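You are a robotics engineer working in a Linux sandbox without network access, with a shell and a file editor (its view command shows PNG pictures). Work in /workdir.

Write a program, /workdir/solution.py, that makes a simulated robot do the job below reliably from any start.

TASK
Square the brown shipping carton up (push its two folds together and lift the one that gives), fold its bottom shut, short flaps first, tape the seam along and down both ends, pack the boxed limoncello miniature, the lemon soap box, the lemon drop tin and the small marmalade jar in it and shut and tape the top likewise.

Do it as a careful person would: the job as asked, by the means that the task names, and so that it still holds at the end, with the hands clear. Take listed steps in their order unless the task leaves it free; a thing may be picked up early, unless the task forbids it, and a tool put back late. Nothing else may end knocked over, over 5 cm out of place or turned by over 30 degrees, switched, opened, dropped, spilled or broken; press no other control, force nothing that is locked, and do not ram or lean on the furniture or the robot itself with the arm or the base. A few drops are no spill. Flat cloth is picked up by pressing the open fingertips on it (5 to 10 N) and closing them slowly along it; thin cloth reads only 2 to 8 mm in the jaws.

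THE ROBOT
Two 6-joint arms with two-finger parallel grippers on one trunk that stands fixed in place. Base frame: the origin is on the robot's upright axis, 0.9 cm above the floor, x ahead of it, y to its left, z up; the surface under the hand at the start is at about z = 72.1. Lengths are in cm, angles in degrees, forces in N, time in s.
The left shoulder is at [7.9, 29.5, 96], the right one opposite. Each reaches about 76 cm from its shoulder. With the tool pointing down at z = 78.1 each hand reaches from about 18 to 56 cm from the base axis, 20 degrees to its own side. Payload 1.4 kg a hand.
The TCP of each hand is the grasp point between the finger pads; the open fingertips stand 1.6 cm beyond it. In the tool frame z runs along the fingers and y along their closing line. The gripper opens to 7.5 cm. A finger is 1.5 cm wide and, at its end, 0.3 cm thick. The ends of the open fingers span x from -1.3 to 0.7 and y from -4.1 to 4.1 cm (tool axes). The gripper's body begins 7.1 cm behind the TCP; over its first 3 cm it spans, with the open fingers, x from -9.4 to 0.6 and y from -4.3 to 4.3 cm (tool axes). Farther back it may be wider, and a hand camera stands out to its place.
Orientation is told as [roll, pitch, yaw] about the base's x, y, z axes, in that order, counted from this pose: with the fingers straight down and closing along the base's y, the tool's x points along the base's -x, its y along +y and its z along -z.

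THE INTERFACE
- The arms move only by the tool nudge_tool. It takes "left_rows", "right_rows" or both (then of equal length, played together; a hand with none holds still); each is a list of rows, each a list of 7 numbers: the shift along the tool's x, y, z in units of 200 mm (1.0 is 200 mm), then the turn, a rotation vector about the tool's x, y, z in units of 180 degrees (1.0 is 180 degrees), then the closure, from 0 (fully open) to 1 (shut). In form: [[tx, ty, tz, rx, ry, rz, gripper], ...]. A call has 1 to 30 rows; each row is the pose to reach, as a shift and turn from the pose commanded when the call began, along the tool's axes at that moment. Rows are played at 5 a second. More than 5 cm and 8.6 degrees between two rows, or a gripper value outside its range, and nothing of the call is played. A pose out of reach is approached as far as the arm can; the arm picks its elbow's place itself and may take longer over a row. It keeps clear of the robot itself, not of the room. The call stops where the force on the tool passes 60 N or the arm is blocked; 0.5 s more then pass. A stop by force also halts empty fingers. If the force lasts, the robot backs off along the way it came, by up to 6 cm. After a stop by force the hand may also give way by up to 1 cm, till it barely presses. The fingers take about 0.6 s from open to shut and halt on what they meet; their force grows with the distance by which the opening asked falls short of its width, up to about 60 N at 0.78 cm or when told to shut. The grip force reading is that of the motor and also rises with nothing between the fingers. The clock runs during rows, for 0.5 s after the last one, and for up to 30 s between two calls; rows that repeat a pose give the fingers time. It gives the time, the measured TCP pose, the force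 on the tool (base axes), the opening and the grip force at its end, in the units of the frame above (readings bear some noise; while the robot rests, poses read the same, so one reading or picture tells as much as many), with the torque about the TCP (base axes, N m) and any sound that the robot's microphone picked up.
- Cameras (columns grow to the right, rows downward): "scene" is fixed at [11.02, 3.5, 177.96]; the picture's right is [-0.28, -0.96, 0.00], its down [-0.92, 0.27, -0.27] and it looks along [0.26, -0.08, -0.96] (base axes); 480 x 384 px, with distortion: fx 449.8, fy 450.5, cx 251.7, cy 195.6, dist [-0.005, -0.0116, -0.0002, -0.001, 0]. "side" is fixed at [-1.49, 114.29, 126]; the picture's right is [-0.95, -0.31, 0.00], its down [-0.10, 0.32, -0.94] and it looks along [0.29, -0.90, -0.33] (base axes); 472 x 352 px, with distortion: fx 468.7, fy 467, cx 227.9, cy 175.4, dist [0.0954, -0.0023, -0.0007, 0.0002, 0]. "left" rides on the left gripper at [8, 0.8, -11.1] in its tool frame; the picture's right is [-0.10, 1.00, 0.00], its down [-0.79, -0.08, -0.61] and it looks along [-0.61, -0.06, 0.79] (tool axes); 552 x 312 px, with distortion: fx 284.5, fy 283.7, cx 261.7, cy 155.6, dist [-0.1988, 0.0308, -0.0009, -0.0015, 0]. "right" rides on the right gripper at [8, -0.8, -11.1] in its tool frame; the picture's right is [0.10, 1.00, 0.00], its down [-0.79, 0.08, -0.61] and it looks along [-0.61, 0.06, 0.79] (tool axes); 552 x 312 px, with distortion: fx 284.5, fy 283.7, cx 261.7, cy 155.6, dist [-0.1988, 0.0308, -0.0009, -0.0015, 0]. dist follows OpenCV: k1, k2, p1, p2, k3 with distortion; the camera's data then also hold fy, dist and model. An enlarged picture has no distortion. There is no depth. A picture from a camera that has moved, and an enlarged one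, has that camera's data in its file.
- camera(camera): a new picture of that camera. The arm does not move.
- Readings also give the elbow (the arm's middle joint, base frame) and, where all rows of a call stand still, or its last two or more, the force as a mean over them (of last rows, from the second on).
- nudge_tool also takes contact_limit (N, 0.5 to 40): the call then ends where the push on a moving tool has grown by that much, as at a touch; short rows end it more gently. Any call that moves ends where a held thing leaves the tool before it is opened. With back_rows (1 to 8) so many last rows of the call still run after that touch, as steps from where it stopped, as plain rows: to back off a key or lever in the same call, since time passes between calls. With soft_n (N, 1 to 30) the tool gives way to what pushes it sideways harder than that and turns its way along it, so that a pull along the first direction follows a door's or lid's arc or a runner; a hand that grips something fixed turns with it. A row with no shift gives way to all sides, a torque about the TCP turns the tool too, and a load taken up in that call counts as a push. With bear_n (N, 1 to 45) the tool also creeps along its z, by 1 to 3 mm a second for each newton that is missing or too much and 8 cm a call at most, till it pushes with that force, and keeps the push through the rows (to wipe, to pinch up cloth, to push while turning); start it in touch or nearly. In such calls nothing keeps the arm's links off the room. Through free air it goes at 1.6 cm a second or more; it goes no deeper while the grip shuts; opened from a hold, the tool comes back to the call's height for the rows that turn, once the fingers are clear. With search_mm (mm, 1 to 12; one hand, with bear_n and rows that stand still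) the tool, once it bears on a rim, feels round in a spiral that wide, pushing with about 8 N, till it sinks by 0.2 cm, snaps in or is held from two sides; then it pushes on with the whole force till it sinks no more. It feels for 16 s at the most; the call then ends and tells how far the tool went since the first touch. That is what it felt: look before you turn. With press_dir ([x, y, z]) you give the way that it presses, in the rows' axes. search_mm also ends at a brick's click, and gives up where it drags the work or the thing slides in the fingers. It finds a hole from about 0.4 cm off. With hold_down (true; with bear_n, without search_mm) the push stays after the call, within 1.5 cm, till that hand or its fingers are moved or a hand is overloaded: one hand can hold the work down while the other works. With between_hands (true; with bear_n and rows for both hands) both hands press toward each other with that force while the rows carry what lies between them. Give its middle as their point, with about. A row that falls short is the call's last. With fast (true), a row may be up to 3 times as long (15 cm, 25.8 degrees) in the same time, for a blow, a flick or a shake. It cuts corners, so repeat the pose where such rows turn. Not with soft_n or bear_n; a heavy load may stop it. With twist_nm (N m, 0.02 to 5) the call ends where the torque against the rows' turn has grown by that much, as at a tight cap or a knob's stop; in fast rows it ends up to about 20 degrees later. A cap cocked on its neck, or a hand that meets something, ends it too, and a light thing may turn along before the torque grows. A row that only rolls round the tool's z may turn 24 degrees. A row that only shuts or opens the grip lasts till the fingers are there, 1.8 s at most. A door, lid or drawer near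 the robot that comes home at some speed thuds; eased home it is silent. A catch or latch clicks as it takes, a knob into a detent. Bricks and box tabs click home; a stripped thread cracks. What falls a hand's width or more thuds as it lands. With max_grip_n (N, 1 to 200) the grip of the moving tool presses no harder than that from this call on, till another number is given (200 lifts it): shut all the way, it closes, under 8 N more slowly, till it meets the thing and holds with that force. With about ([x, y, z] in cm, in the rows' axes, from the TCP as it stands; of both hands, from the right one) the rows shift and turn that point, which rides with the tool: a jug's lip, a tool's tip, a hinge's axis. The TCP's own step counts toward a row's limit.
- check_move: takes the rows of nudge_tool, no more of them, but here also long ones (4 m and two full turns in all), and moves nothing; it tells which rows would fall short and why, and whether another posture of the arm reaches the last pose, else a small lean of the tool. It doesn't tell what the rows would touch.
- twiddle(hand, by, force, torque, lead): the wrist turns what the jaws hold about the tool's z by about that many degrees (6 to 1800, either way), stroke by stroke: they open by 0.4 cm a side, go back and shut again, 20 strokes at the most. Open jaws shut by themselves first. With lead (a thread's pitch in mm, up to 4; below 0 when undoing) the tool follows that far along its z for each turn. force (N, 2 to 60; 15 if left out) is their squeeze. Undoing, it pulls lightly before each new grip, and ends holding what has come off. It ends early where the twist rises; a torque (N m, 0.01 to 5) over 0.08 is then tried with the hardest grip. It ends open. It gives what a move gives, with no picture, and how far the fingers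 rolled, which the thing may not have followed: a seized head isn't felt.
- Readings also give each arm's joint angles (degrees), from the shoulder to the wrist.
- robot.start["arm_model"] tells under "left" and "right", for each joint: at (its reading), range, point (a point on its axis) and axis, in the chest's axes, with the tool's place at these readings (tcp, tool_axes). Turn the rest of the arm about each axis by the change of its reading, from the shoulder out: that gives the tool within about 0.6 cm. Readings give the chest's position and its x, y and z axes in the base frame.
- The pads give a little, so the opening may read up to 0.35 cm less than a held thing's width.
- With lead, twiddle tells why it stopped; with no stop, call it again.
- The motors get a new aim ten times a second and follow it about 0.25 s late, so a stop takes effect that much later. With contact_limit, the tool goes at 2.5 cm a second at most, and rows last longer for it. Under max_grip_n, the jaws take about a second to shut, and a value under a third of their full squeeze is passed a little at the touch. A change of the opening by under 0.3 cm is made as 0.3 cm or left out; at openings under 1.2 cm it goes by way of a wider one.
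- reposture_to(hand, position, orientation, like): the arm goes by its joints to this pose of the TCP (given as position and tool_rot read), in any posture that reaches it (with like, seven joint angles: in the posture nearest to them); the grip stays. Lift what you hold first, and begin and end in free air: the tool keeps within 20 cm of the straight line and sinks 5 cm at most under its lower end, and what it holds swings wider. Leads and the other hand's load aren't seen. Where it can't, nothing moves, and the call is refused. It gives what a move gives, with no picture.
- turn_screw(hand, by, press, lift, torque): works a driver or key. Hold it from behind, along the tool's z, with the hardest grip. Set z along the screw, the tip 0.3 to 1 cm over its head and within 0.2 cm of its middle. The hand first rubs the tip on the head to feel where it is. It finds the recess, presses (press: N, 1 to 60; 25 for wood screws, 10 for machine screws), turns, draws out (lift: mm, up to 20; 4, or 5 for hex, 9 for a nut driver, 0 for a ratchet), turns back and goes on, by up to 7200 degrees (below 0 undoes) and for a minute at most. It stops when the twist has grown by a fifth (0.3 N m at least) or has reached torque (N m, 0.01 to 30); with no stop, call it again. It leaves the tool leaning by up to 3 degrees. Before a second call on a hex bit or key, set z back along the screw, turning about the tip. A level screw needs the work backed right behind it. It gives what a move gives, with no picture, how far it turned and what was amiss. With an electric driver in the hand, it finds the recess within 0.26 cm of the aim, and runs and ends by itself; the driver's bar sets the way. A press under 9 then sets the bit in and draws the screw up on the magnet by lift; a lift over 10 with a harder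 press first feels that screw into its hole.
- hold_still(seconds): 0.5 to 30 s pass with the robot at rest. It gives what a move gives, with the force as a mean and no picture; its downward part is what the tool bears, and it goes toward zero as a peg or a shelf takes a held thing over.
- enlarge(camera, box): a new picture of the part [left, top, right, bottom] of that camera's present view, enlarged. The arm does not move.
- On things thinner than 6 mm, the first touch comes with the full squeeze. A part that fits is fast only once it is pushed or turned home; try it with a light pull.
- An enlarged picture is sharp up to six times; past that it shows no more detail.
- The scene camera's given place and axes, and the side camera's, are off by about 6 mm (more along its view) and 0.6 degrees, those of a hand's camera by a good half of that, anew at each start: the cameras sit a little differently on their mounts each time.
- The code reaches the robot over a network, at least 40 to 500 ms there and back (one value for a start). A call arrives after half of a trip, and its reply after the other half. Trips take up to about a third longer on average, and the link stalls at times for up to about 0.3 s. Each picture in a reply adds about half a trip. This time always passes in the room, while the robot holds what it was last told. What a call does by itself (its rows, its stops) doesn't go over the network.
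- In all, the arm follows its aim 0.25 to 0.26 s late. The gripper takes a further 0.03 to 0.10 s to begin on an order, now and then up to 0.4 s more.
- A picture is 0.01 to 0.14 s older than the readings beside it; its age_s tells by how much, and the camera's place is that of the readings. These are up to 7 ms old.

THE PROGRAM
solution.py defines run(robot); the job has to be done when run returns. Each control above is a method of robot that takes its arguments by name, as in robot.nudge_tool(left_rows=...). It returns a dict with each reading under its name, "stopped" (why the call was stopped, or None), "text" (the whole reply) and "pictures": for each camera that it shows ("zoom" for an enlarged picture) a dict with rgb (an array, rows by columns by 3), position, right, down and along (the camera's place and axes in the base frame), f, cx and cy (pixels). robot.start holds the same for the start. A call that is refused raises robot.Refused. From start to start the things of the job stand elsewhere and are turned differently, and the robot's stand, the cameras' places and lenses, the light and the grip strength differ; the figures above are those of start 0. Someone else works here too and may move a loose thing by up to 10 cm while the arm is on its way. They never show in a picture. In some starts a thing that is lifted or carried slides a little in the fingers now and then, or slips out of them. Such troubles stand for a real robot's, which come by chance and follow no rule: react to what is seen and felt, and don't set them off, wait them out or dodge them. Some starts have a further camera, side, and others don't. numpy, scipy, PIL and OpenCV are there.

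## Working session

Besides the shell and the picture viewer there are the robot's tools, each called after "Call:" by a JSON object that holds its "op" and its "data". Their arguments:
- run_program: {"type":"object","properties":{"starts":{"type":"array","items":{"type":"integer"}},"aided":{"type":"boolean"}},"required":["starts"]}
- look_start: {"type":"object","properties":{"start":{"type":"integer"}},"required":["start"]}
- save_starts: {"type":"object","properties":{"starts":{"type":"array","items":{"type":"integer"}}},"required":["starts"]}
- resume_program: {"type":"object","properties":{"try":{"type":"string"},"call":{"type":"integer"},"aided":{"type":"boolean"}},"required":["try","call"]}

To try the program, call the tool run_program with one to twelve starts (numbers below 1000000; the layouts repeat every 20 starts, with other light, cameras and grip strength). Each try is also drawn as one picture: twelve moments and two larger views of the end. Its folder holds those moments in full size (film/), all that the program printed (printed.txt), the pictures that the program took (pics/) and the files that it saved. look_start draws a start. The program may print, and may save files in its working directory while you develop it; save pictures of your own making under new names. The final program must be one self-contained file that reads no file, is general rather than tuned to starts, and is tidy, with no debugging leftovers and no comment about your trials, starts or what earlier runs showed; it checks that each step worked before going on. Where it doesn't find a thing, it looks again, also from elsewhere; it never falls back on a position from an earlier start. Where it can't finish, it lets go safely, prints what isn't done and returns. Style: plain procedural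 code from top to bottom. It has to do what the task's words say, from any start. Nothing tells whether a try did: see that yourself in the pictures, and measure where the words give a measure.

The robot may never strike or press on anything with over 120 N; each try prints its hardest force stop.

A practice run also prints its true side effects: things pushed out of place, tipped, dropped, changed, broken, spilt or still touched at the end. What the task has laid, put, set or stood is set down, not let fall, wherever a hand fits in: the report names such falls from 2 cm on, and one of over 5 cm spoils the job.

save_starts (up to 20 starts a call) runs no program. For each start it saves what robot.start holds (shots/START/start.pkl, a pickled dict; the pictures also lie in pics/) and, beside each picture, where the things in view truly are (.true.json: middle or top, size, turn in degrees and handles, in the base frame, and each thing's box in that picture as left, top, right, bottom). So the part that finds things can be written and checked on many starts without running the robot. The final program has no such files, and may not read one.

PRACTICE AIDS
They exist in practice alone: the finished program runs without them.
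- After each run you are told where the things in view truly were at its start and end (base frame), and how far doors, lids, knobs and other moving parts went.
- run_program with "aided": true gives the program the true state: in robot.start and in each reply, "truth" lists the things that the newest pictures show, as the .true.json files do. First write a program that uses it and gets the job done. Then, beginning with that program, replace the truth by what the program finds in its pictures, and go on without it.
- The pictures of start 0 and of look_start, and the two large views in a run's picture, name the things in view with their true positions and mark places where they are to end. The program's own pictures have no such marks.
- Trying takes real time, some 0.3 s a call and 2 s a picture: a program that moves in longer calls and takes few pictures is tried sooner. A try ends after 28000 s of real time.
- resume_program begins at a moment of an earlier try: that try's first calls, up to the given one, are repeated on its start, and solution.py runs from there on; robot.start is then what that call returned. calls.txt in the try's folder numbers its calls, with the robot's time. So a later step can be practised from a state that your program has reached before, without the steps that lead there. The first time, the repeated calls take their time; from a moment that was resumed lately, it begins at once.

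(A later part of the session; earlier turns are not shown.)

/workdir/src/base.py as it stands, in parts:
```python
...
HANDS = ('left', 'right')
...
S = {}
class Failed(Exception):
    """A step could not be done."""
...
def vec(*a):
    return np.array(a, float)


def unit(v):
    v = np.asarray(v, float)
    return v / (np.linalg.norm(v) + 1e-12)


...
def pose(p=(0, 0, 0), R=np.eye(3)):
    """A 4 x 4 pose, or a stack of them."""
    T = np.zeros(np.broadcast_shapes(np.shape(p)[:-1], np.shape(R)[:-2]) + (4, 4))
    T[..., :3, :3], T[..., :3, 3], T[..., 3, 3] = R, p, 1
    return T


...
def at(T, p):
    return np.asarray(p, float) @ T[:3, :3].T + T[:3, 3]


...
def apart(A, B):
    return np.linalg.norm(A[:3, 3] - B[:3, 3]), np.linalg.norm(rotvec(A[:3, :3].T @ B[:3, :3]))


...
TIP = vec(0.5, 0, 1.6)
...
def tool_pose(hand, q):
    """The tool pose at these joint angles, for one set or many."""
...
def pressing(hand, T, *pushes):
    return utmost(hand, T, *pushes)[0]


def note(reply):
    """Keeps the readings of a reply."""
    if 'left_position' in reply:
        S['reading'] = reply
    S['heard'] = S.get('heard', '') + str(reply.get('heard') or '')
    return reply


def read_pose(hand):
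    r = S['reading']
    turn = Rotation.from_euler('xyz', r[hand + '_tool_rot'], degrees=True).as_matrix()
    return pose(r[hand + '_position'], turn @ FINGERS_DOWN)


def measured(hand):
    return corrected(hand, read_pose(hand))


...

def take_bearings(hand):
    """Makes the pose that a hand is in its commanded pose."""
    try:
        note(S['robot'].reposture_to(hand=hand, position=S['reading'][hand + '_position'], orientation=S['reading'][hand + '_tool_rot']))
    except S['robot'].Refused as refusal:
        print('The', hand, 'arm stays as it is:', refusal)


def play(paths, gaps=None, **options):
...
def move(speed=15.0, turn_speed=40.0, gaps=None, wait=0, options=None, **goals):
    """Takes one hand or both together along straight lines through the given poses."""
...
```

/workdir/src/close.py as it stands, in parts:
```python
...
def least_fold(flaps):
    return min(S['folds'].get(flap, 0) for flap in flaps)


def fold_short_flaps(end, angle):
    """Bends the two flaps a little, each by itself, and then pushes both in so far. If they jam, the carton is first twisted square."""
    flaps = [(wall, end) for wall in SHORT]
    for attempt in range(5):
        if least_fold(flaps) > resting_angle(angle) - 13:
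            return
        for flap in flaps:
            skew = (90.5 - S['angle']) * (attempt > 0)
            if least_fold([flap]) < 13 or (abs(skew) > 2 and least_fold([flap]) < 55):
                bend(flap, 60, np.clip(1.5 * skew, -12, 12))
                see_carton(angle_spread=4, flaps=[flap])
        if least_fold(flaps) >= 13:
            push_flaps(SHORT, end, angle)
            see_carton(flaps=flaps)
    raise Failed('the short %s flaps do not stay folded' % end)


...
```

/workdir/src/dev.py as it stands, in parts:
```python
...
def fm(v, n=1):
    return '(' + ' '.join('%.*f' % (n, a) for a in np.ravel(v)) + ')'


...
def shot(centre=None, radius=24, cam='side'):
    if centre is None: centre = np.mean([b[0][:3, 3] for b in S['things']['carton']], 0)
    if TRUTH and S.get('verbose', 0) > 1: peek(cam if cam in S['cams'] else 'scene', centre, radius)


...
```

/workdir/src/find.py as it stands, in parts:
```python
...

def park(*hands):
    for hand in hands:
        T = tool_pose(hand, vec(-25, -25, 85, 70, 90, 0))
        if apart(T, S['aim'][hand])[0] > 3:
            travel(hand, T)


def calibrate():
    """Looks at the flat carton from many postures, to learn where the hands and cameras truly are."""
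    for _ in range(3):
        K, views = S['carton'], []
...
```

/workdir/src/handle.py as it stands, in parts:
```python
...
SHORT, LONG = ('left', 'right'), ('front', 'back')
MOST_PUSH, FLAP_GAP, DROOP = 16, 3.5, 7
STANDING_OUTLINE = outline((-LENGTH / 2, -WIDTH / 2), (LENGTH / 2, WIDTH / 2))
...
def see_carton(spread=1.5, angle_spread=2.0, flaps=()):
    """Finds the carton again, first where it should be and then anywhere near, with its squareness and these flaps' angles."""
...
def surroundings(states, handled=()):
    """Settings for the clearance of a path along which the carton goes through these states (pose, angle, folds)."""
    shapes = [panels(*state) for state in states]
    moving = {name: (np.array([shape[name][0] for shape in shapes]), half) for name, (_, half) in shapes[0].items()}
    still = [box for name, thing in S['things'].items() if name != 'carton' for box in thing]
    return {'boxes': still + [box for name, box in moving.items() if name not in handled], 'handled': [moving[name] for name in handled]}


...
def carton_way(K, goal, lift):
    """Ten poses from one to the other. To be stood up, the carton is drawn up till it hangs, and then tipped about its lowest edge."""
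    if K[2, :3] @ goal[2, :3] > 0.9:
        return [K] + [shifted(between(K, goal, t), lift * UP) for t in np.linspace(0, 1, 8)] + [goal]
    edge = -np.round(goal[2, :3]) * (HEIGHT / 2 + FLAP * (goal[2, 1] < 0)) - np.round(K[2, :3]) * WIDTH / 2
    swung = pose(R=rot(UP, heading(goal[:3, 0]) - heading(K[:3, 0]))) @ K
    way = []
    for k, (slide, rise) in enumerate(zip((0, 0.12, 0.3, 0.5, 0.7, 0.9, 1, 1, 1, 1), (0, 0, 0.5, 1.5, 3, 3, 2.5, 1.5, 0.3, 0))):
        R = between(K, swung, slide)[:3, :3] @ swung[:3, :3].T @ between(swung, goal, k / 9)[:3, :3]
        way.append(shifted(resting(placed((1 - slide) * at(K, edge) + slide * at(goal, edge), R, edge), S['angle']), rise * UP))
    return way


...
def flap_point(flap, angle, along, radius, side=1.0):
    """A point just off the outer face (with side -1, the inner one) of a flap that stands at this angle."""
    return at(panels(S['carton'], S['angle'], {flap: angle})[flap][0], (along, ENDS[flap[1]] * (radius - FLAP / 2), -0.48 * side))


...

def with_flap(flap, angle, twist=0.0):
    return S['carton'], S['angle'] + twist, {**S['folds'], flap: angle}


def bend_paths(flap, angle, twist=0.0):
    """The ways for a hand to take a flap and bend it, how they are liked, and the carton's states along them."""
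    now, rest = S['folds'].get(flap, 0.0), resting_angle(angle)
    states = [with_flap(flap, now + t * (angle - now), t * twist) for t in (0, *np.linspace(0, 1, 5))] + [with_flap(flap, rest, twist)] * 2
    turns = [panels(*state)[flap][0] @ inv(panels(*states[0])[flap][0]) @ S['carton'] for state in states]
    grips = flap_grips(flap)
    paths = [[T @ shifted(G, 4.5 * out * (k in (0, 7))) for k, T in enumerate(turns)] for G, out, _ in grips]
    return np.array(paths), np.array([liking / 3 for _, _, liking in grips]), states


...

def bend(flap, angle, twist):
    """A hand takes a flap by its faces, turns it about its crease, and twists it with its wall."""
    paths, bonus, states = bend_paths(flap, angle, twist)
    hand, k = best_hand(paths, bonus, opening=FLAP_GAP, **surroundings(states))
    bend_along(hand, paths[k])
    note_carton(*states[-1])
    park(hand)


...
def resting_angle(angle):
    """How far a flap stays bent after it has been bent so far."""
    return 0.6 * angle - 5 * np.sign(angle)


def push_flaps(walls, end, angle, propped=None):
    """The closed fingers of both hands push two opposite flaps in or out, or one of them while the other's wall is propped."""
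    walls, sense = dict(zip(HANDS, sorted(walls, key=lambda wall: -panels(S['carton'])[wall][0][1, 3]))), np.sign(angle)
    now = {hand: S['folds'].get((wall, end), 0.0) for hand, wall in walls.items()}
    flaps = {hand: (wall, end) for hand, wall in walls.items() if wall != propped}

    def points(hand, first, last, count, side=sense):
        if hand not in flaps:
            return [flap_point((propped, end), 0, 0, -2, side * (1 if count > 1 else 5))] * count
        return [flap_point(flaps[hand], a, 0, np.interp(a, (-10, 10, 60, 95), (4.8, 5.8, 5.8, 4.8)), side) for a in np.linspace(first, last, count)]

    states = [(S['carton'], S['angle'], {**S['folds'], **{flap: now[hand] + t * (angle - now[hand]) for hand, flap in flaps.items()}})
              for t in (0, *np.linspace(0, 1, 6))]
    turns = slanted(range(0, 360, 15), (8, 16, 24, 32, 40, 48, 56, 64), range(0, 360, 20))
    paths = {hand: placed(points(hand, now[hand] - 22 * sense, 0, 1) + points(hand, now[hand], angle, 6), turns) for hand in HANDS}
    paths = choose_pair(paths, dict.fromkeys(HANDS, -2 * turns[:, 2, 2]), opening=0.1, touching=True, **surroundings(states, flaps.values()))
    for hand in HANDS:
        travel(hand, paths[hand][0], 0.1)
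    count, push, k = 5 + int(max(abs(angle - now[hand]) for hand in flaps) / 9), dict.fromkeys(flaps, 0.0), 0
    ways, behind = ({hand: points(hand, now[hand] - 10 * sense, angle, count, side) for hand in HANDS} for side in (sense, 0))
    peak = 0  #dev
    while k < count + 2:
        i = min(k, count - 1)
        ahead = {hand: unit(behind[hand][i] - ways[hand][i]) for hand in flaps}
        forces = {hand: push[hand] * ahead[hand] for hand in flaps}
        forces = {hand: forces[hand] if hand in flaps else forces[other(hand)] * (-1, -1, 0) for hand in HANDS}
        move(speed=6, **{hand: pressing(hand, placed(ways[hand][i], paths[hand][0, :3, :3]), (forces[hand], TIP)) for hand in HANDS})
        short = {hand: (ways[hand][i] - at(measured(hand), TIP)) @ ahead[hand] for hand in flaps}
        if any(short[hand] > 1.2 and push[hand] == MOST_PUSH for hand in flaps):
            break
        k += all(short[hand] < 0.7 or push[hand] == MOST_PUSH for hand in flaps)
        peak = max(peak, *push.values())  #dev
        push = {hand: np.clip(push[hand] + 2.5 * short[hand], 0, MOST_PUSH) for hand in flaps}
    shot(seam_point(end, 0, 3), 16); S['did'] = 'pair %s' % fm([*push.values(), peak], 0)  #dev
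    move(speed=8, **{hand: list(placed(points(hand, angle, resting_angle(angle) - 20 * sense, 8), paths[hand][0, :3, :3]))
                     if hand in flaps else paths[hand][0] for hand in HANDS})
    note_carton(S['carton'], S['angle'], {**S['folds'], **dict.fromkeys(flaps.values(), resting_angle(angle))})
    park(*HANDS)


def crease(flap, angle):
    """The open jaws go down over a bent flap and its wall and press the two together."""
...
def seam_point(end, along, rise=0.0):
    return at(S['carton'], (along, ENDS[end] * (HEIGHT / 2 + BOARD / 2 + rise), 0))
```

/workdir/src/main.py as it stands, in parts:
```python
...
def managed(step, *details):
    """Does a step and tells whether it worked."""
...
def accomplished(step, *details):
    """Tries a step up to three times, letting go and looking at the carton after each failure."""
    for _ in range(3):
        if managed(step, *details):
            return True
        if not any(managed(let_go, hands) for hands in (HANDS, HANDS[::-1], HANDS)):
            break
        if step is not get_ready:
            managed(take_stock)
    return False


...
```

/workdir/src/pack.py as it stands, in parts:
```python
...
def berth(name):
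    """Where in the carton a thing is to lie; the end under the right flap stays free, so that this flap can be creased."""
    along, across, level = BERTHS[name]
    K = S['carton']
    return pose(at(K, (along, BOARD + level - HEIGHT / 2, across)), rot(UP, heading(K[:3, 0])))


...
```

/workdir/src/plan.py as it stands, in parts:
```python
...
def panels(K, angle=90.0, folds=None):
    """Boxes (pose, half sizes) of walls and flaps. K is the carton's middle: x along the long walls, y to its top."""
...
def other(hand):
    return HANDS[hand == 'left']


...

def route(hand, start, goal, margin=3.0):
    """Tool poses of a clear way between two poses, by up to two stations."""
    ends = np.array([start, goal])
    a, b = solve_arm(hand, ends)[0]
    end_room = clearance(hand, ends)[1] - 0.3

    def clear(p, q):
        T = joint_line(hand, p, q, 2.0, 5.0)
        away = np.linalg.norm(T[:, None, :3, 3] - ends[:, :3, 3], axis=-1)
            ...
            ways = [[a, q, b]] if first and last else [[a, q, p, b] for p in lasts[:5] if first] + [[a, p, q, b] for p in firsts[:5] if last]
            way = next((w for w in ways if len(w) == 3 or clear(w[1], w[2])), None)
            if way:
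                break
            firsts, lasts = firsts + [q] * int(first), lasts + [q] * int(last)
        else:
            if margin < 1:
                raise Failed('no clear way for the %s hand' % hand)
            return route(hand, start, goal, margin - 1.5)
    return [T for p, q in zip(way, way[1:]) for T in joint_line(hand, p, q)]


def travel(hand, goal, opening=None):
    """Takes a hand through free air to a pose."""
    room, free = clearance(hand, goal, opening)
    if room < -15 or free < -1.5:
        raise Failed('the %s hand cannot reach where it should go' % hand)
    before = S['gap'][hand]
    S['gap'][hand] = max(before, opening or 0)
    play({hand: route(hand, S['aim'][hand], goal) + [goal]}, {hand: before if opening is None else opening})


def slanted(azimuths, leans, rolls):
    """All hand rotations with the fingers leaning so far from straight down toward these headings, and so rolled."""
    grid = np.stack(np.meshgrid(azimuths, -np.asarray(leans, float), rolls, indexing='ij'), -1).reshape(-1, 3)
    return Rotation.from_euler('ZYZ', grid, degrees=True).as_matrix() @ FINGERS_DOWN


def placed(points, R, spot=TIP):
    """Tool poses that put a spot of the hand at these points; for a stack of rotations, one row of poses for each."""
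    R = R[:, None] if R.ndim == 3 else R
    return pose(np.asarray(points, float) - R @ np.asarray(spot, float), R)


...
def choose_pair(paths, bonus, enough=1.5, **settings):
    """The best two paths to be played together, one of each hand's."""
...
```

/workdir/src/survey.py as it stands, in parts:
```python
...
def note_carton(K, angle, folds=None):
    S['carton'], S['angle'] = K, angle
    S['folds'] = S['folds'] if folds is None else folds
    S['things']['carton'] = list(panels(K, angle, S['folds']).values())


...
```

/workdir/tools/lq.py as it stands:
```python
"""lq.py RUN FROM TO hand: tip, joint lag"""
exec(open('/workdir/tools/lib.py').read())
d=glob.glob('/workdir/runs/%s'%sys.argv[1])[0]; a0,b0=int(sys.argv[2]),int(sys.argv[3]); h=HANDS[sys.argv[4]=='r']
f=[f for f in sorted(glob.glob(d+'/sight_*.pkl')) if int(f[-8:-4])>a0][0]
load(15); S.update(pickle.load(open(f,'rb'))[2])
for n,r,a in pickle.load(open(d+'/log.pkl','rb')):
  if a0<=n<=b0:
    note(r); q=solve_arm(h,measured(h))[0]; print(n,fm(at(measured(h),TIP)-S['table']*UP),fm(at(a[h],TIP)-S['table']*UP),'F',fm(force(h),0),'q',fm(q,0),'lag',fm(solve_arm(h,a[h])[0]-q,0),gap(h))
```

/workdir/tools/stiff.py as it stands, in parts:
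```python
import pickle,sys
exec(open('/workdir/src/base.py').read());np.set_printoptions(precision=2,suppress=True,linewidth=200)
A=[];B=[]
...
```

```bash
cd /workdir; cat > /tmp/e.py <<'EOF'
import sys; sys.path.insert(0,'tools'); from sub import *
put('src/close.py','fold_short_flaps','''def fold_short_flaps(end, angle):
    """Bends the two flaps a little, each by itself, and then pushes both in so far; if they jam, one after the other."""
    flaps, jammed = [(wall, end) for wall in SHORT], False
    for _ in range(8):
        flap, (propped, _) = sorted(flaps, key=lambda f: least_fold([f]))
        if least_fold([flap]) > resting_angle(angle) - 13:
            return
        if least_fold([flap]) < 13:
            bend(flap, 60)
        else:
            jammed |= not push_flaps(SHORT, end, angle, propped if jammed else None)
        see_carton(flaps=[f for f in flaps if not 35 < least_fold([f]) < 50])
    raise Failed('the short %s flaps do not stay folded' % end)
''')
sub('src/handle.py','''def with_flap(flap, angle, twist=0.0):
    return S['carton'], S['angle'] + twist, {**S['folds'], flap: angle}''','''def with_flap(flap, angle):
    return S['carton'], S['angle'], {**S['folds'], flap: angle}''',
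'def bend_paths(flap, angle, twist=0.0):','def bend_paths(flap, angle):',
'''    states = [with_flap(flap, now + t * (angle - now), t * twist) for t in (0, *np.linspace(0, 1, 5))] + [with_flap(flap, rest, twist)] * 2''',
'''    states = [with_flap(flap, a) for a in (now, *np.linspace(now, angle, 5), rest, rest)]''',
'''def bend(flap, angle, twist):
    """A hand takes a flap by its faces, turns it about its crease, and twists it with its wall."""
    paths, bonus, states = bend_paths(flap, angle, twist)''','''def bend(flap, angle):
    """A hand takes a flap by its faces and turns it about its crease."""
    paths, bonus, states = bend_paths(flap, angle)''',
'(0, 0.12, 0.3, 0.5, 0.7, 0.9, 1, 1, 1, 1), (0, 0, 0.5, 1.5, 3, 3, 2.5, 1.5, 0.3, 0)','(0, 0, 0, 0, 0.15, 0.5, 0.85, 1, 1, 1), (0, 0, 0, 0, 2.5, 3, 2.5, 1.5, 0.3, 0)',
'To be stood up, the carton is drawn up till it hangs, and then tipped about its lowest edge.','To be stood up, the carton is tipped about its far edge, carried as it hangs, and tipped on.',
'MOST_PUSH, FLAP_GAP, DROOP = 16, 3.5, 7','FLAP_GAP, DROOP = 3.5, 7')
put('src/handle.py','push_flaps','''def push_flaps(walls, end, angle, propped=None):
    """The closed fingers push two opposite flaps in or out, or one while the other's wall is propped; tells whether they gave.

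    A short flap and its prop are pushed near the carton's two sharp corners, which squares it and lets the flap pass the long walls."""
    squaring, sense, most = propped in SHORT, np.sign(angle), 14 if propped else 9
    walls = sorted(walls, key=lambda wall: -panels(S['carton'])[wall][0][1, 3])
    flaps = {hand: (wall, end) for hand, wall in zip(HANDS, walls) if wall != propped}
    now = {hand: S['folds'].get(flaps.get(hand), 0.0) for hand in HANDS}

    def points(hand, first, last, count, side=sense):
        if hand not in flaps:
            return [flap_point((propped, end), 0, 5.5 * squaring, -2, side * (1 if count > 1 else 5))] * count
        return [flap_point(flaps[hand], a, 2.5 * squaring, np.interp(a, (-10, 10, 60, 95), (4.8, 5.8, 5.8, 4.8)), side)
                for a in np.linspace(first, last, count)]

    states = [(S['carton'], S['angle'], {**S['folds'], **{flap: now[hand] + t * (angle - now[hand]) for hand, flap in flaps.items()}})
              for t in (0, *np.linspace(0, 1, 6))]
    turns = slanted(range(0, 360, 15), (8, 16, 24, 32, 40, 48, 56, 64), range(0, 360, 20))
    paths = {hand: placed(points(hand, now[hand] - 22 * sense, 0, 1) + points(hand, now[hand], angle, 6), turns) for hand in HANDS}
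    paths = choose_pair(paths, dict.fromkeys(HANDS, -2 * turns[:, 2, 2]), opening=0.1, touching=True, **surroundings(states, flaps.values()))
    for hand in HANDS:
        travel(hand, paths[hand][0], 0.1)
    count, push, k = 5 + int(max(abs(angle - now[hand]) for hand in flaps) / 9), dict.fromkeys(flaps, 0.0), 0
    ways, behind = ({hand: points(hand, now[hand] - 10 * sense, angle, count, side) for hand in HANDS} for side in (sense, 0))
    peak = 0  #dev
    while k < count + 2:
        i = min(k, count - 1)
        ahead = {hand: unit(behind[hand][i] - ways[hand][i]) for hand in HANDS}
        forces = {hand: push[hand] if hand in flaps else push[other(hand)] * max(-ahead['left'] @ ahead['right'], squaring) for hand in HANDS}
        move(speed=6, **{hand: pressing(hand, placed(ways[hand][i], paths[hand][0, :3, :3]), (forces[hand] * ahead[hand], TIP)) for hand in HANDS})
        short = {hand: (ways[hand][i] - at(measured(hand), TIP)) @ ahead[hand] for hand in flaps}
        peak = max(peak, *push.values())  #dev
        if any(short[hand] > 0.7 and push[hand] == most for hand in flaps):
            break
        k += all(short[hand] <= 0.7 for hand in flaps)
        push = {hand: np.clip(push[hand] + 2.5 * short[hand], 0, most) for hand in flaps}
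    shot(seam_point(end, 0, 3), 16); S['did'] = '%s %s %d/%d' % (propped or 'pair', fm([*push.values(), peak], 0), k, count + 2)  #dev
    reached = {hand: np.interp(k, (1, count), (now[hand] - 10 * sense, angle)) for hand in flaps}
    rest = {hand: sense * max(sense * now[hand], sense * resting_angle(reached[hand])) for hand in flaps}
    move(speed=8, **{hand: list(placed(points(hand, reached[hand], rest[hand] - 20 * sense, 8), paths[hand][0, :3, :3]))
                     if hand in flaps else paths[hand][0] for hand in HANDS})
    note_carton(S['carton'], S['angle'], {**S['folds'], **{flap: rest[hand] for hand, flap in flaps.items()}})
    park(*HANDS)
    return k >= count
''')
put('src/base.py','take_bearings','''def take_bearings(hand):
    """Makes the pose that a hand is in its commanded pose."""
    S['aim'][hand], S['sent'][hand] = measured(hand), read_pose(hand)
    try:
        note(S['robot'].reposture_to(hand=hand, position=S['reading'][hand + '_position'], orientation=S['reading'][hand + '_tool_rot']))
    except S['robot'].Refused as refusal:
        print('The', hand, 'arm stays as it is:', refusal)
''')
put('src/find.py','park','''def park(*hands):
    """Takes the hands out of the view, giving all things a wide berth. A hand that a stop has put off its aim is set right there."""
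    for hand in hands:
        T = tool_pose(hand, vec(-25, -25, 85, 70, 90, 0))
        if apart(T, S['aim'][hand])[0] > 3:
            travel(hand, T, margin=6)
            if (apart(T, measured(hand)) > vec(1.1, 4)).any():
                print('   bearings', hand, fm(apart(T, measured(hand))))  #dev
                take_bearings(hand)
''')
sub('src/plan.py','def travel(hand, goal, opening=None):','def travel(hand, goal, opening=None, margin=3.0):',"route(hand, S['aim'][hand], goal) +","route(hand, S['aim'][hand], goal, margin) +",
'def route(hand, start, goal, margin=3.0):','def route(hand, start, goal, margin):','return route(hand, start, goal, margin - 1.5)','return route(hand, start, goal, min(margin - 1.5, 3))')
sub('src/main.py','''        if not any(managed(let_go, hands) for hands in (HANDS, HANDS[::-1], HANDS)):
            break
        if step is not get_ready:
            managed(take_stock)
''','''        free = any(managed(let_go, hands) for hands in (HANDS, HANDS[::-1], HANDS))
        if not (free and (step is get_ready or managed(take_stock))):
            break
''')
EOF
python3 /tmp/e.py; for s in 16 2; do echo == $s; sed -n '/CHECKPOINT 4/,$p' runs/083_start$s/log.txt | cut -c1-150 | head -24; done
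```

```text
== 16
CHECKPOINT 4 call 402 clock 796.7
[416] lay_carton: (45 -18 -49) a87  sh0.62 | a88 
[431] carry r 1.2 2-8 to (45 -20 -64): (44 -20 -65) a86  sh0.65 | a87 
[452] pair (2 5 6): (44 -20 -64) a87 (-30 -27) sh0.65 | a88 lt=-30 rt=-28
[470] carry r 2.3 0-9 to (43 -28 -80): (43 -28 -80) a88  sh0.77 | a88 
[471] pack_thing: (43 -28 -80) a88  sh0.78 | a88 
   limoncello right take 0.6 put -0.1 pitch -12
   limoncello left take 1.9 put 1.9 pitch -6
   limoncello right take 0.7 put 2.0 pitch 6
   close limoncello 0.75 (0.0 0.2) 3
   grip 3.83 at l (-0.55 -0.05 0.72)(-1 0 -0) gap 3.83 at l (0.49 0.06 1.76)(-3 3 8)
[490] pack_thing: (43 -28 -80) a88  sh0.77 | a88 
   limoncello right take 1.9 put -0.1 pitch -12
   close limoncello 0.55 (-0.2 0.5) 3
   grip 4.68 at r (0.15 0.20 1.00)(1 1 0) [503] pack_thing: (43 -28 -80) a88  sh0.77 | a88 
   limoncello right take 1.9 put -0.1 pitch -12
   close limoncello 0.55 (-0.4 0.3) 0
   grip 4.39 at r (0.17 0.30 0.96)(1 -1 1)    [512] stopped in row 4 (right hand): the held thing left the tool; the commanded pose is now the measure
   seek limoncello scene 0.24 (16.8 14.0 72.4) -50 5.0 9
   seek limoncello left 0.28 (17.3 5.9 72.4) 40 0.0 1
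   seek limoncello left 0.23 (45.8 -6.1 72.4) 26 1.0 1
   seek limoncello left 0.37 (21.1 -7.8 72.4) 93 0.0 1
   [527] heard: thud
   seek limoncello right 0.23 (17.3 -3.7 72.4) 10 0.0 1
== 2
CHECKPOINT 4 call 452 clock 939.9
[466] lay_carton: (43 -25 -66) a87  sh0.62 | a87 bt=4
[483] carry r 0.1 3-9 to (41 -27 -81): (41 -28 -79) a87  sh0.51 WIDE18 | a88 bt=4
[503] pair (4 7 7): (41 -29 -76) a87 (-30 -25) sh0.56 | a87 bt=4 lt=-30 rt=-25
[521] carry r 2.3 0-9 to (43 -28 -80): (43 -28 -80) a87  sh0.65 | a87 
[522] pack_thing: (43 -28 -80) a87  sh0.65 | a87 
   limoncello right take -3.0 put -2.8 pitch -18
   limoncello left take -403.1 put 2.1 pitch 12
   limoncello right take -1.1 put 1.0 pitch -30
   draw limoncello right (-4.0 -2.0)
[528] pack_thing: (43 -28 -80) a87  sh0.64 | a87 
   limoncello right take -4.0 put -0.1 pitch -12
   limoncello left take -403.0 put 2.1 pitch 12
   limoncello right take -3.5 put 1.6 pitch -24
   draw limoncello right (-2.0 -2.0)
[534] pack_thing: (43 -28 -80) a87  sh0.64 | a87 
   limoncello right take -2.8 put -0.1 pitch -12
   limoncello left take -4.8 put 1.6 pitch -24
   limoncello right take -1.5 put 1.9 pitch -18
   close limoncello 0.52 (0.0 0.2) 0
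   grip 4.34 at r (-0.12 -0.29 1.37)(-2 -1 0)    [543] stopped in row 4 (right hand): the held thing left the tool; the commanded pose is now the meas
   seek limoncello scene 0.47 (77.3 -13.1 72.9) 70 0.0 9
   [548] heard: thud
   seek limoncello right 0.27 (44.3 -11.5 72.9) 147 0.0 1
```

```bash
cd /workdir; grep -n "^GOODS\|^ALIKE" -A1 src/spot.py | cut -c1-220; cd runs/083_start16; python3 ../../tools/lq.py 083_start16 505 513 r | cut -c1-130; ls pics | grep -E '_(right|left).png' | tail -22 | tr '\n' ' '; ls ../083_start2/pics | grep -E '_(right|left).png' | tail -22 | tr '\n' ' '
```

```text
3:GOODS = {'limoncello': vec(11.4, 3.8, 3.8), 'soap box': vec(7.9, 5.0, 3.0), 'tin': vec(5.6, 5.6, 3.0), 'jar': vec(5.2, 5.2, 4.1)}
4-SQUARE, ROUND = CUBE[::2, :2], np.array([toward(a)[:2] for a in range(0, 360, 15)])
505 (28.5 7.8 9.2) (28.4 7.9 8.9) F (-1 -1 0) q (60 42 81 46 86 -19) lag (0 1 -0 -0 -0 -0) 7.47
507 (28.1 8.9 7.1) (28.1 9.1 7.0) F (-2 -3 -0) q (61 45 80 44 86 -19) lag (0 0 -1 0 -0 0) 7.47
508 (28.3 9.3 4.7) (28.1 9.2 4.4) F (0 -0 0) q (61 48 80 40 86 -19) lag (0 0 0 -0 -0 -0) 7.47
509 (28.1 9.1 1.1) (27.9 9.0 0.6) F (0 -0 1) q (61 51 83 34 86 -19) lag (0 1 0 -0 -0 -0) 7.47
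510 (28.1 9.0 0.9) (27.9 8.9 0.5) F (-4 -6 2) q (61 52 83 34 86 -19) lag (0 1 -0 -0 -0 -0) 7.47
511 (28.4 9.1 1.0) (27.9 8.9 0.5) F (1 -1 1) q (61 52 83 34 87 -19) lag (0 0 0 0 -1 0) 4.39
512 (28.1 8.5 4.0) (28.1 9.1 8.0) F (-1 -0 -1) q (61 49 81 40 86 -19) lag (0 -4 -3 5 -0 0) 3.83
513 (28.1 8.5 4.0) (28.1 8.5 4.0) F (0 0 -1) q (61 48 81 40 86 -19) lag (-0 0 -0 0 0 -0) 3.83
443_right.png 520_left.png 540_right.png 554_right.png 568_left.png 571_left.png 574_left.png 579_right.png 582_right.png 585_right.png 599_left.png 602_left.png 605_left.png 610_right.png 613_right.png 616_right.png 630_left.png 633_left.png 636_left.png 641_right.png 644_right.png 647_right.png 348_right.png 365_right.png 428_right.png 496_left.png 499_right.png 589_right.png 602_right.png 605_right.png 609_right.png 613_left.png 616_left.png 619_left.png 634_right.png 637_right.png 641_left.png 645_left.png 648_left.png 662_right.png 665_right.png 669_left.png 673_left.png 676_left.png 
```

```bash
cd /workdir; for s in 6 8 10 13 14 15 17; do echo == $s; sed -n '/CHECKPOINT 4/,/CHECKPOINT 5/p' runs/083_start$s/log.txt | grep -v 'pack_thing:\|close \|check every' | sed -E 's/ at [lr] \([^)]*\)\([^)]*\)//g; s/ +/ /g; s/limoncello/lim/; s/soap box/soap/; s/right take/R/; s/left take/L/; s/ put / /; s/pitch /p/' | cut -c1-80 | tr '\n' ';' | cut -c1-1000; echo; done
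```

```text
== 6
CHECKPOINT 4 call 404 clock 830.2;[420] lay_carton: (50 -17 -50) a88 sh0.61 WIDE8 | a79 OFF 1.1 0;[439] carry l 0.7 2-9 to (50 -17 -50): (50 -16 -48) a87 sh0.54 WIDE14 | a88 ;[461] pair (3 5 6): (50 -16 -48) a87 (-32 -27) sh0.62 | a87 lt=-30 rt=-25;[479] carry r 2.2 0-9 to (43 -28 -80): (43 -28 -80) a87 sh0.62 | a88 ; lim R 0.3 -4.8 p-36; lim L 1.9 2.0 p0; lim R 0.5 1.0 p-30; grip 3.85 gap 3.81; lim R 1.9 -0.1 p-12; grip 3.81 gap 3.81; true lim (47.0 -25.1 73.1) in carton (-2.6 -4.2 -4.3) tilt 0 age 0; soap R -2.0 -4.5 p-36; soap L 2.0 2.0 p0; soap R -0.3 -0.2 p-42; grip 5.22 gap 5.22; soap R 1.7 0.6 p12; grip 5.25 gap 5.22; true soap (41.0 -23.4 73.1) in carton (-5.4 -4.2 1.4) tilt 0 age 0; jar R 1.5 0.8 p-12; grip 5.51 gap 5.51; true jar (42.5 -30.4 72.6) in carton (1.8 -4.7 1.1) tilt 5 age 0; tin R -2.2 -0.2 p-30; tin L 1.9 2.0 p12; tin R 0.3 0.5 p-36; grip 5.18 gap 5.18; tin R 2.0 1.2 p6; grip 5.14 gap 5.14; true tin (41.3 -23.6 76.2) in carton (-5.1 -1.1 1.0) tilt 0 age 0;CHECKPOI

== 8
CHECKPOINT 4 call 1117 clock 1832.2;[1131] lay_carton: (47 -15 -44) a87 sh0.73 | a87 bt=6 OFF 5.7 1;[1146] carry r 1.3 2-8 to (47 -15 -29): (48 -15 -30) a88 sh0.57 | a88 bt=6 OFF 5;[1168] pair (5 6 6): (48 -15 -30) a87 (-25 -23) sh0.58 | a88 bt=6 lt=-26 rt=-23 ;[1186] carry r 2.1 0-9 to (43 -28 -80): (43 -28 -80) a88 sh0.62 | a87 bt=4 OFF 5; lim R -0.6 -3.3 p-24; lim L 1.9 2.1 p12; lim R 0.7 1.0 p-30; grip 3.88 gap 3.88; lim R 1.8 -0.1 p-12; grip 3.88 gap 3.88; true lim (50.9 -25.1 77.3) in carton (-1.3 -0.5 -8.0) tilt 3 age 0; soap R -3.5 -1.9 p-30; soap L 2.0 2.0 p6; soap R 0.1 0.5 p-36; grip 5.24 gap 5.24; soap R 1.8 0.6 p18; grip 5.24 gap 5.24; true soap (44.8 -23.3 77.7) in carton (-4.2 -0.1 -2.3) tilt 0 age 0; jar R -1.7 0.1 p6; jar L 2.1 2.1 p12; jar R -0.3 0.5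 p-36; grip 5.24 gap 5.24; jar R 2.0 0.8 p-12; grip 5.27 gap 5.27; true jar (46.3 -30.1 77.2) in carton (2.8 -0.6 -2.6) tilt 5 age 0; tin R 1.7 1.0 p6; grip 5.15 gap 5.15; true tin (45.1 -23.8 80.8) in carton (-3.6 3.0 -2.

== 10
CHECKPOINT 4 call 446 clock 987.8;[460] lay_carton: (47 -14 -47) a88 sh0.58 | a36 OFF 6.5 0;[477] carry l 1.1 2-9 to (47 -14 -62): (48 -14 -62) a87 sh0.57 | a88 ;[498] pair (4 4 5): (48 -15 -62) a87 (-27 -27) sh0.71 | a88 lt=-28 rt=-27;[516] carry r 2.2 0-9 to (43 -25 -80): (43 -25 -79) a87 sh0.68 | a88 ; lim R -8.8 -8.9 p-48; lim L 1.9 2.0 p0; lim R -8.8 -0.7 p-48; grip 3.64 [526] stopped in row 6 (left hand): the held thing left the tool; the; lim R -6.8 -8.9 p-48; lim L 2.0 2.0 p6; lim R -6.8 -0.7 p-48; grip 3.60 gap 3.60; lim R 1.8 -0.1 p-12; grip 3.64 gap 3.64; true lim (46.5 -21.7 72.9) in carton (-2.3 -4.7 -4.1) tilt 3 age 0; soap R -403.4 0.5 p18; soap L 2.1 2.1 p6; soap R -403.4 1.9 p24; grip 4.87 gap 4.87; soap R 1.3 0.5 p18; grip 4.83 gap 4.83; true soap (40.1 -19.8 73.2) in carton (-5.4 -4.4 1.8) tilt 0 age 0; jar R 1.2 0.5 p-12; grip 5.60 gap 5.60; true jar (42.2 -26.6 72.8) in carton (1.8 -4.8 0.9) tilt 5 age 0; tin R 0.7 0.6 p18; grip 5.04 gap 5.04; true tin (40.3 -19.6 

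== 13
CHECKPOINT 4 call 517 clock 1005.2;[531] lay_carton: (41 -25 -57) a87 sh0.69 | a87 ;[539] carry r -0.4 3-9 to (39 -25 -57) MISSED: (40 -25 -60) a87 sh0.69 | a87 ;[549] carry r -0.7 3-9 to (40 -27 -75) MISSED: (37 -28 -63) a87 sh0.67 WIDE4 | a;[567] carry r -1.5 2-9 to (37 -28 -48): (38 -29 -51) a86 sh0.55 WIDE12 | a87 ;[589] pair (5 4 6): (38 -29 -51) a87 (-25 -29) sh0.62 | a87 lt=-25 rt=-29;[607] carry r 2.3 0-9 to (43 -29 -80): (43 -29 -80) a88 sh0.62 | a87 ; lim R 1.2 -0.1 p-12; lim L 1.8 1.9 p-18; lim R 1.7 2.0 p12; grip 3.93 [617] stopped in row 6 (left hand): the held thing left the tool; the; lim R 1.3 -0.1 p-12; grip 3.98 gap 3.93; true lim (46.8 -26.2 72.0) in carton (-2.4 -5.0 -4.6) tilt 3 age 0; soap R -2.7 0.6 p24; soap L 1.9 1.9 p-18; soap R -2.6 1.8 p30; grip 5.13 gap 5.13; soap R 1.8 -0.7 p12; soap L 1.9 2.0 p12; soap R 1.9 2.0 p-6; grip 5.13 gap 5.13; soap R 1.5 0.6 p18; grip 5.12 gap 5.13; true soap (40.6 -24.5 72.4) in carton (-5.1 -4.6 1.2) tilt 0 age 0; jar R 2.0 0.

== 14
CHECKPOINT 4 call 392 clock 764.7;[408] lay_carton: (54 -11 -34) a89 sh0.60 WIDE6 | a42 OFF 6.0 3;[426] carry r 1.4 2-9 to (50 -15 -19): (50 -15 -19) a88 sh0.51 WIDE16 | a88 ;[461] pair (5 5 5): (50 -15 -18) a88 (-29 -24) sh0.65 | a88 lt=-29 rt=-24;[479] carry r 2.1 0-9 to (43 -28 -80): (43 -28 -80) a87 sh0.74 | a87 ; lim R 1.1 -3.0 p-18; lim L 1.9 2.0 p6; lim R 1.3 1.5 p-24; [488] heard: crack; grip 3.57 gap 3.57; lim R 1.9 -0.1 p-12; grip 3.58 [508] stopped in row 5 (right hand): the held thing left the tool; th; lim R 1.9 -0.1 p-12; grip 3.57 gap 3.56; true lim (46.9 -24.7 73.1) in carton (-2.7 -4.8 -4.1) tilt 3 age 0; soap R 1.1 -1.8 p-24; soap L 1.8 2.0 p6; soap R 1.1 1.6 p-24; grip 5.21 gap 5.21; soap R 1.7 0.6 p18; grip 5.21 gap 5.21; true soap (40.8 -22.9 73.4) in carton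 (-5.5 -4.5 1.6) tilt 0 age 0; jar R 0.2 0.2 p12; grip 5.59 gap 5.59; true jar (42.4 -29.5 73.0) in carton (1.3 -4.9 0.8) tilt 5 age 0; tin R 1.9 1.2 p6; grip 5.22 gap 5.24; true tin (40.8 -23.2 76.5) in carton 

== 15
CHECKPOINT 4 call 394 clock 906.9;[408] lay_carton: (53 -23 -70) a88 sh0.58 | a88 ;[425] carry l 0.0 2-9 to (53 -23 -55): (52 -23 -56) a87 sh0.75 | a88 ;[446] pair (3 7 7): (53 -22 -44) a88 (-31 -15) sh0.67 | a88 lt=-32 rt=-22;[464] carry r 2.1 0-9 to (43 -28 -80): (43 -28 -81) a87 sh0.71 | a88 ; lim R -403.6 -0.2 p6; lim L 1.3 1.6 p-24; lim R -403.3 1.8 p30; grip 3.89 gap 3.89; lim R 1.9 -0.1 p-12; grip 3.89 gap 3.89; true lim (47.0 -25.2 72.1) in carton (-2.3 -4.5 -4.2) tilt 0 age 0; soap R -403.8 0.6 p24; soap L 1.4 1.6 p-24; soap R -403.8 1.8 p30; grip 5.17 gap 5.17; soap R 2.0 0.6 p18; grip 5.15 gap 5.15; true soap (41.0 -23.0 72.1) in carton (-5.5 -4.5 1.3) tilt 0 age 0; jar R -0.3 -5.2 p-42; jar L 1.9 2.0 p18; jar R -0.3 -0.1 p-42; grip 4.81 gap 4.81; jar R 1.9 0.8 p-12; grip 4.79 gap 4.79; true jar (41.8 -29.8 71.7) in carton (1.5 -4.9 1.5) tilt 5 age 0; tin R -8.2 -9.1 p-54; tin L 0.3 0.5 p-36; tin R -8.2 -4.1 p-54; grip 5.81 gap 5.80; tin R 2.0 1.2 p6; grip 5.78 gap 5.75; tru

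== 17
CHECKPOINT 4 call 540 clock 1072.0;[556] lay_carton: (46 -16 -56) a87 sh0.51 WIDE16 | a89 OFF 0.3 3;[576] carry l 0.6 2-9 to (46 -16 -56): (46 -16 -55) a91 sh0.43 WIDE30 | a89 ;[597] pair (2 4 6): (46 -16 -55) a90 (-29 -22) sh0.51 WIDE8 | a88 lt=-29 rt=-24;[617] carry r 2.3 0-9 to (42 -24 -80): (42 -24 -80) a90 sh0.54 WIDE7 | a89 ; lim R 0.9 0.0 p-12; lim L 1.9 2.0 p12; lim R 1.3 1.9 p-18; grip 3.81 gap 3.81; lim R 1.8 0.0 p-12; grip 3.77 gap 3.77; true lim (46.3 -21.2 72.1) in carton (-2.4 -5.1 -4.9) tilt 3 age 0; soap R -1.8 -1.8 p-30; soap L 1.9 2.0 p18; soap R -1.1 0.4 p-36; grip 5.27 gap 5.27; soap R 1.9 0.6 p12; grip 5.27 gap 5.27; true soap (39.7 -19.6 72.5) in carton (-5.1 -4.7 1.3) tilt 0 age 0; jar R 1.1 0.3 p18; grip 5.92 gap 5.88; true jar (41.8 -26.5 72.1) in carton (2.1 -5.1 0.2) tilt 5 age 0; tin R -1.3 -5.8 p-42; tin L 2.1 2.0 p6; tin R -0.9 -0.8 p-48; grip 5.81 gap 5.81; tin R 1.9 1.2 p-18; grip 5.78 gap 5.75; true tin (39.6 -20.4 75.6) in carton (-4.3 -1.6 0.8) tilt 0
```

```bash
cd /workdir; for s in 10 14 13; do echo == $s; sed -n '/CHECKPOINT 5/,$p' runs/083_start$s/log.txt | grep -v 'close gun\|check every\|gun grip\|gun move' | cut -c1-135 | head -30; done
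```

```text
== 10
CHECKPOINT 5 call 666 clock 1464.4
[685] carry l 2.4 0-9 to (42 -18 -83): (42 -18 -83) a87  sh0.69 | a87 
[694] bend: (43 -18 -83) a87 (31) sh0.73 | a87 lt=28
[703] bend: (42 -18 -81) a87 (31) sh0.66 | a87 lt=28 rt=30
[738] pair (1 2 6): (42 -18 -81) a87 (66 65) sh0.67 | a87 lt=64 rt=63
[745] crease r 2.1/2.1: (42 -18 -80) a87  sh0.66 | a87 rt=86
[766] bend: (42 -18 -79) a87 (22) sh0.66 | a87 ft=22 lt=88 rt=86
[786] carry r 2.4 0-9 to (49 -12 -40): (49 -12 -40) a88  sh0.54 WIDE7 | a87 lt=88 rt=86
[823] pair (3 9): (49 -11 -40) a88 (49 24) sh0.60 | a88 bt=49 ft=22
[854] pair (5 7): (49 -12 -40) a88 (47 52) sh0.65 | a88 bt=49 ft=47 lt=88
CHECKPOINT 6 call 855 clock 1786.2
   hold 2.9 share 0.84 aim 12.8 real 5.5 (43 42 85 14 85 -7)
   [871] heard: snap, rip
   hold 2.9 share 1.00 aim 8.3 real 5.5 (24 57 64 31 44 6)
   [901] heard: snap, rip
   [902] heard: snap
   tape 1 0 0 True 26
[915] tape_end: (52 -14 -51) a87  sh0.50 WIDE9 | a88 
   seam (0.6 0.6 0.6 0.6 0.6 0.6 0.6 0.6 0.6)
   hold 2.9 share 0.75 aim 13.1 real 5.6 (42 51 72 13 84 -6)
   [932] heard: snap, rip
   hold 0.5 share 0.76 aim 4.4 real 3.4 (24 55 83 -16 45 21)
   check right hand would fall short: row 9, 10, 11 (row 9: the arm would meet the other arm; short by 0.4 cm and 1.0 degrees; another 
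Trouble: the arms would meet
   FAILED [960] play:326 < move:356 < tape_seam:1829 < tape_end:1930
   [970] heard: snap
[979] take_stock: (52 -14 -51) a88  sh0.48 WIDE12 | a88 
   hold 2.9 share 0.75 aim 13.1 real 5.6 (42 51 71 13 84 -6)
   [995] heard: snap, rip
   hold 0.5 share 0.76 aim 4.3 real 3.4 (24 56 82 -15 45 21)
== 14
CHECKPOINT 5 call 627 clock 1213.3
[645] carry r 2.3 0-9 to (42 -18 -83): (42 -18 -83) a87  sh0.67 | a87 
[654] bend: (43 -18 -84) a88 (30) sh0.65 | a87 lt=27
[663] bend: (43 -18 -84) a87 (29) sh0.65 | a87 rt=28
[699] pair (5 6 7): (43 -18 -83) a87 (60 64) sh0.68 | a87 lt=59 rt=62
   [702] stopped in row 4 (right hand): the held thing left the tool; the commanded pose is now the measured one
[707] crease r 1.9/2.1: (43 -19 -82) a87  sh0.69 | a87 
[730] bend: (43 -19 -82) a88 (25) sh0.67 | a87 ft=24 lt=88 rt=86
[748] carry r 2.4 0-9 to (47 -17 -45): (47 -17 -45) a88  sh0.55 | a88 lt=88 rt=86
[784] pair (8 9): (48 -16 -42) a88 (46 25) sh0.75 | a88 bt=46 ft=24 lt=88
[817] pair (8 9): (48 -17 -41) a88 (46 46) sh0.81 | a88 bt=46 ft=46 lt=88
CHECKPOINT 6 call 818 clock 1480.3
   hold 3.0 share 0.70 aim 14.5 real 6.6 (50 45 84 1 97 6)
   [834] heard: snap, rip
   [840] heard: snap, rip
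   hold 2.7 share 0.96 aim 9.6 real 5.3 (29 60 58 29 47 12)
   [858] heard: snap
   tape 1 0 0 True 26
   [869] stopped in row 3 (right hand): the held thing left the tool; the commanded pose is now the measured one
Trouble: a thing slipped out of the fingers
   FAILED [869] play:338 < travel:498 < lay_gun:1737 < tape_end:1932
[883] take_stock: (55 -12 -62) a89  sh0.59 WIDE4 | a88 bt=-14 ft=42 rt=86
   hold 2.9 share 0.85 aim 13.4 real 6.4 (36 57 56 30 73 -21)
   hold -20.9 share 0.83 aim -1.7 real -1.8 (17 85 33 27 27 99)
   [926] left hand out of reach, approached as far as the arm can: row 3 (row 3: the arm is stretched; short by 0.9 cm and 1.0 degrees)
Trouble: a hand met something
   FAILED [927] play:336 < move:356 < hold_aside:1806 < tape_seam:1825 < tape_end:1930
   unreachable ('(59.4 -3.3 85.2)', '(16 91 17 34 27 98)', '-7')
Trouble: the left hand cannot reach where it should go
   FAILED [928] within_reach:254 < play:318 < move:356 < release:374 < let_go:2129
== 13
CHECKPOINT 5 call 755 clock 1448.0
[773] carry r 2.4 0-9 to (39 -27 -83): (38 -27 -84) a88  sh0.62 | a87 
[782] bend: (38 -27 -84) a89 (29) sh0.59 | a87 lt=28
[793] bend: (38 -27 -85) a88 (31) sh0.52 WIDE8 | a88 rt=29
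[825] pair (4 4 6): (38 -27 -85) a89 (62 61) sh0.55 WIDE6 | a88 lt=58 rt=60
[832] crease r 2.1/2.1: (38 -27 -85) a89  sh0.57 | a87 lt=58
[851] bend: (38 -27 -85) a89 (25) sh0.59 | a87 ft=24 lt=88
[869] carry r 2.4 0-9 to (45 -28 -52): (46 -27 -52) a88  sh0.73 | a88 lt=88
[892] pair (6 7): (46 -27 -52) a87 (45 24) sh0.73 | a88 bt=45 ft=24 lt=88
[921] pair (5 7): (46 -27 -52) a88 (45 45) sh0.74 | a88 bt=45 ft=44 lt=88
CHECKPOINT 6 call 922 clock 1715.1
   [928] stopped in row 8 (right hand): the held thing left the tool; the commanded pose is now the measured one
Trouble: a thing slipped out of the fingers
   FAILED [928] play:338 < move:356 < take_gun:1719 < tape_end:1929
[940] take_stock: (46 -27 -52) a88 (45 45) sh0.73 | a88 bt=45 ft=44 lt=88
   hold 2.9 share 0.67 aim 15.2 real 6.7 (56 63 54 14 93 3)
   [973] heard: snap, rip
   hold 2.1 share 0.79 aim 9.3 real 5.1 (38 71 45 17 47 13)
   [1003] heard: snap, rip
   [1004] heard: snap
   tape 1 0 0 True 26
[1015] tape_end: (46 -27 -52) a88  sh0.64 | a88 
   seam (0.9 0.9 0.9 0.9 0.9 0.9 0.9 0.9 0.8)
   hold 2.9 share 0.67 aim 15.2 real 6.7 (56 62 54 14 94 3)
   [1034] heard: snap, rip
   hold 2.2 share 0.79 aim 9.4 real 5.2 (38 71 45 17 47 13)
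   [1063] heard: snap, rip
   [1064] heard: snap
   tape 1 0 0 True 26
[1075] tape_end: (46 -27 -52) a88  sh0.62 | a87 
```

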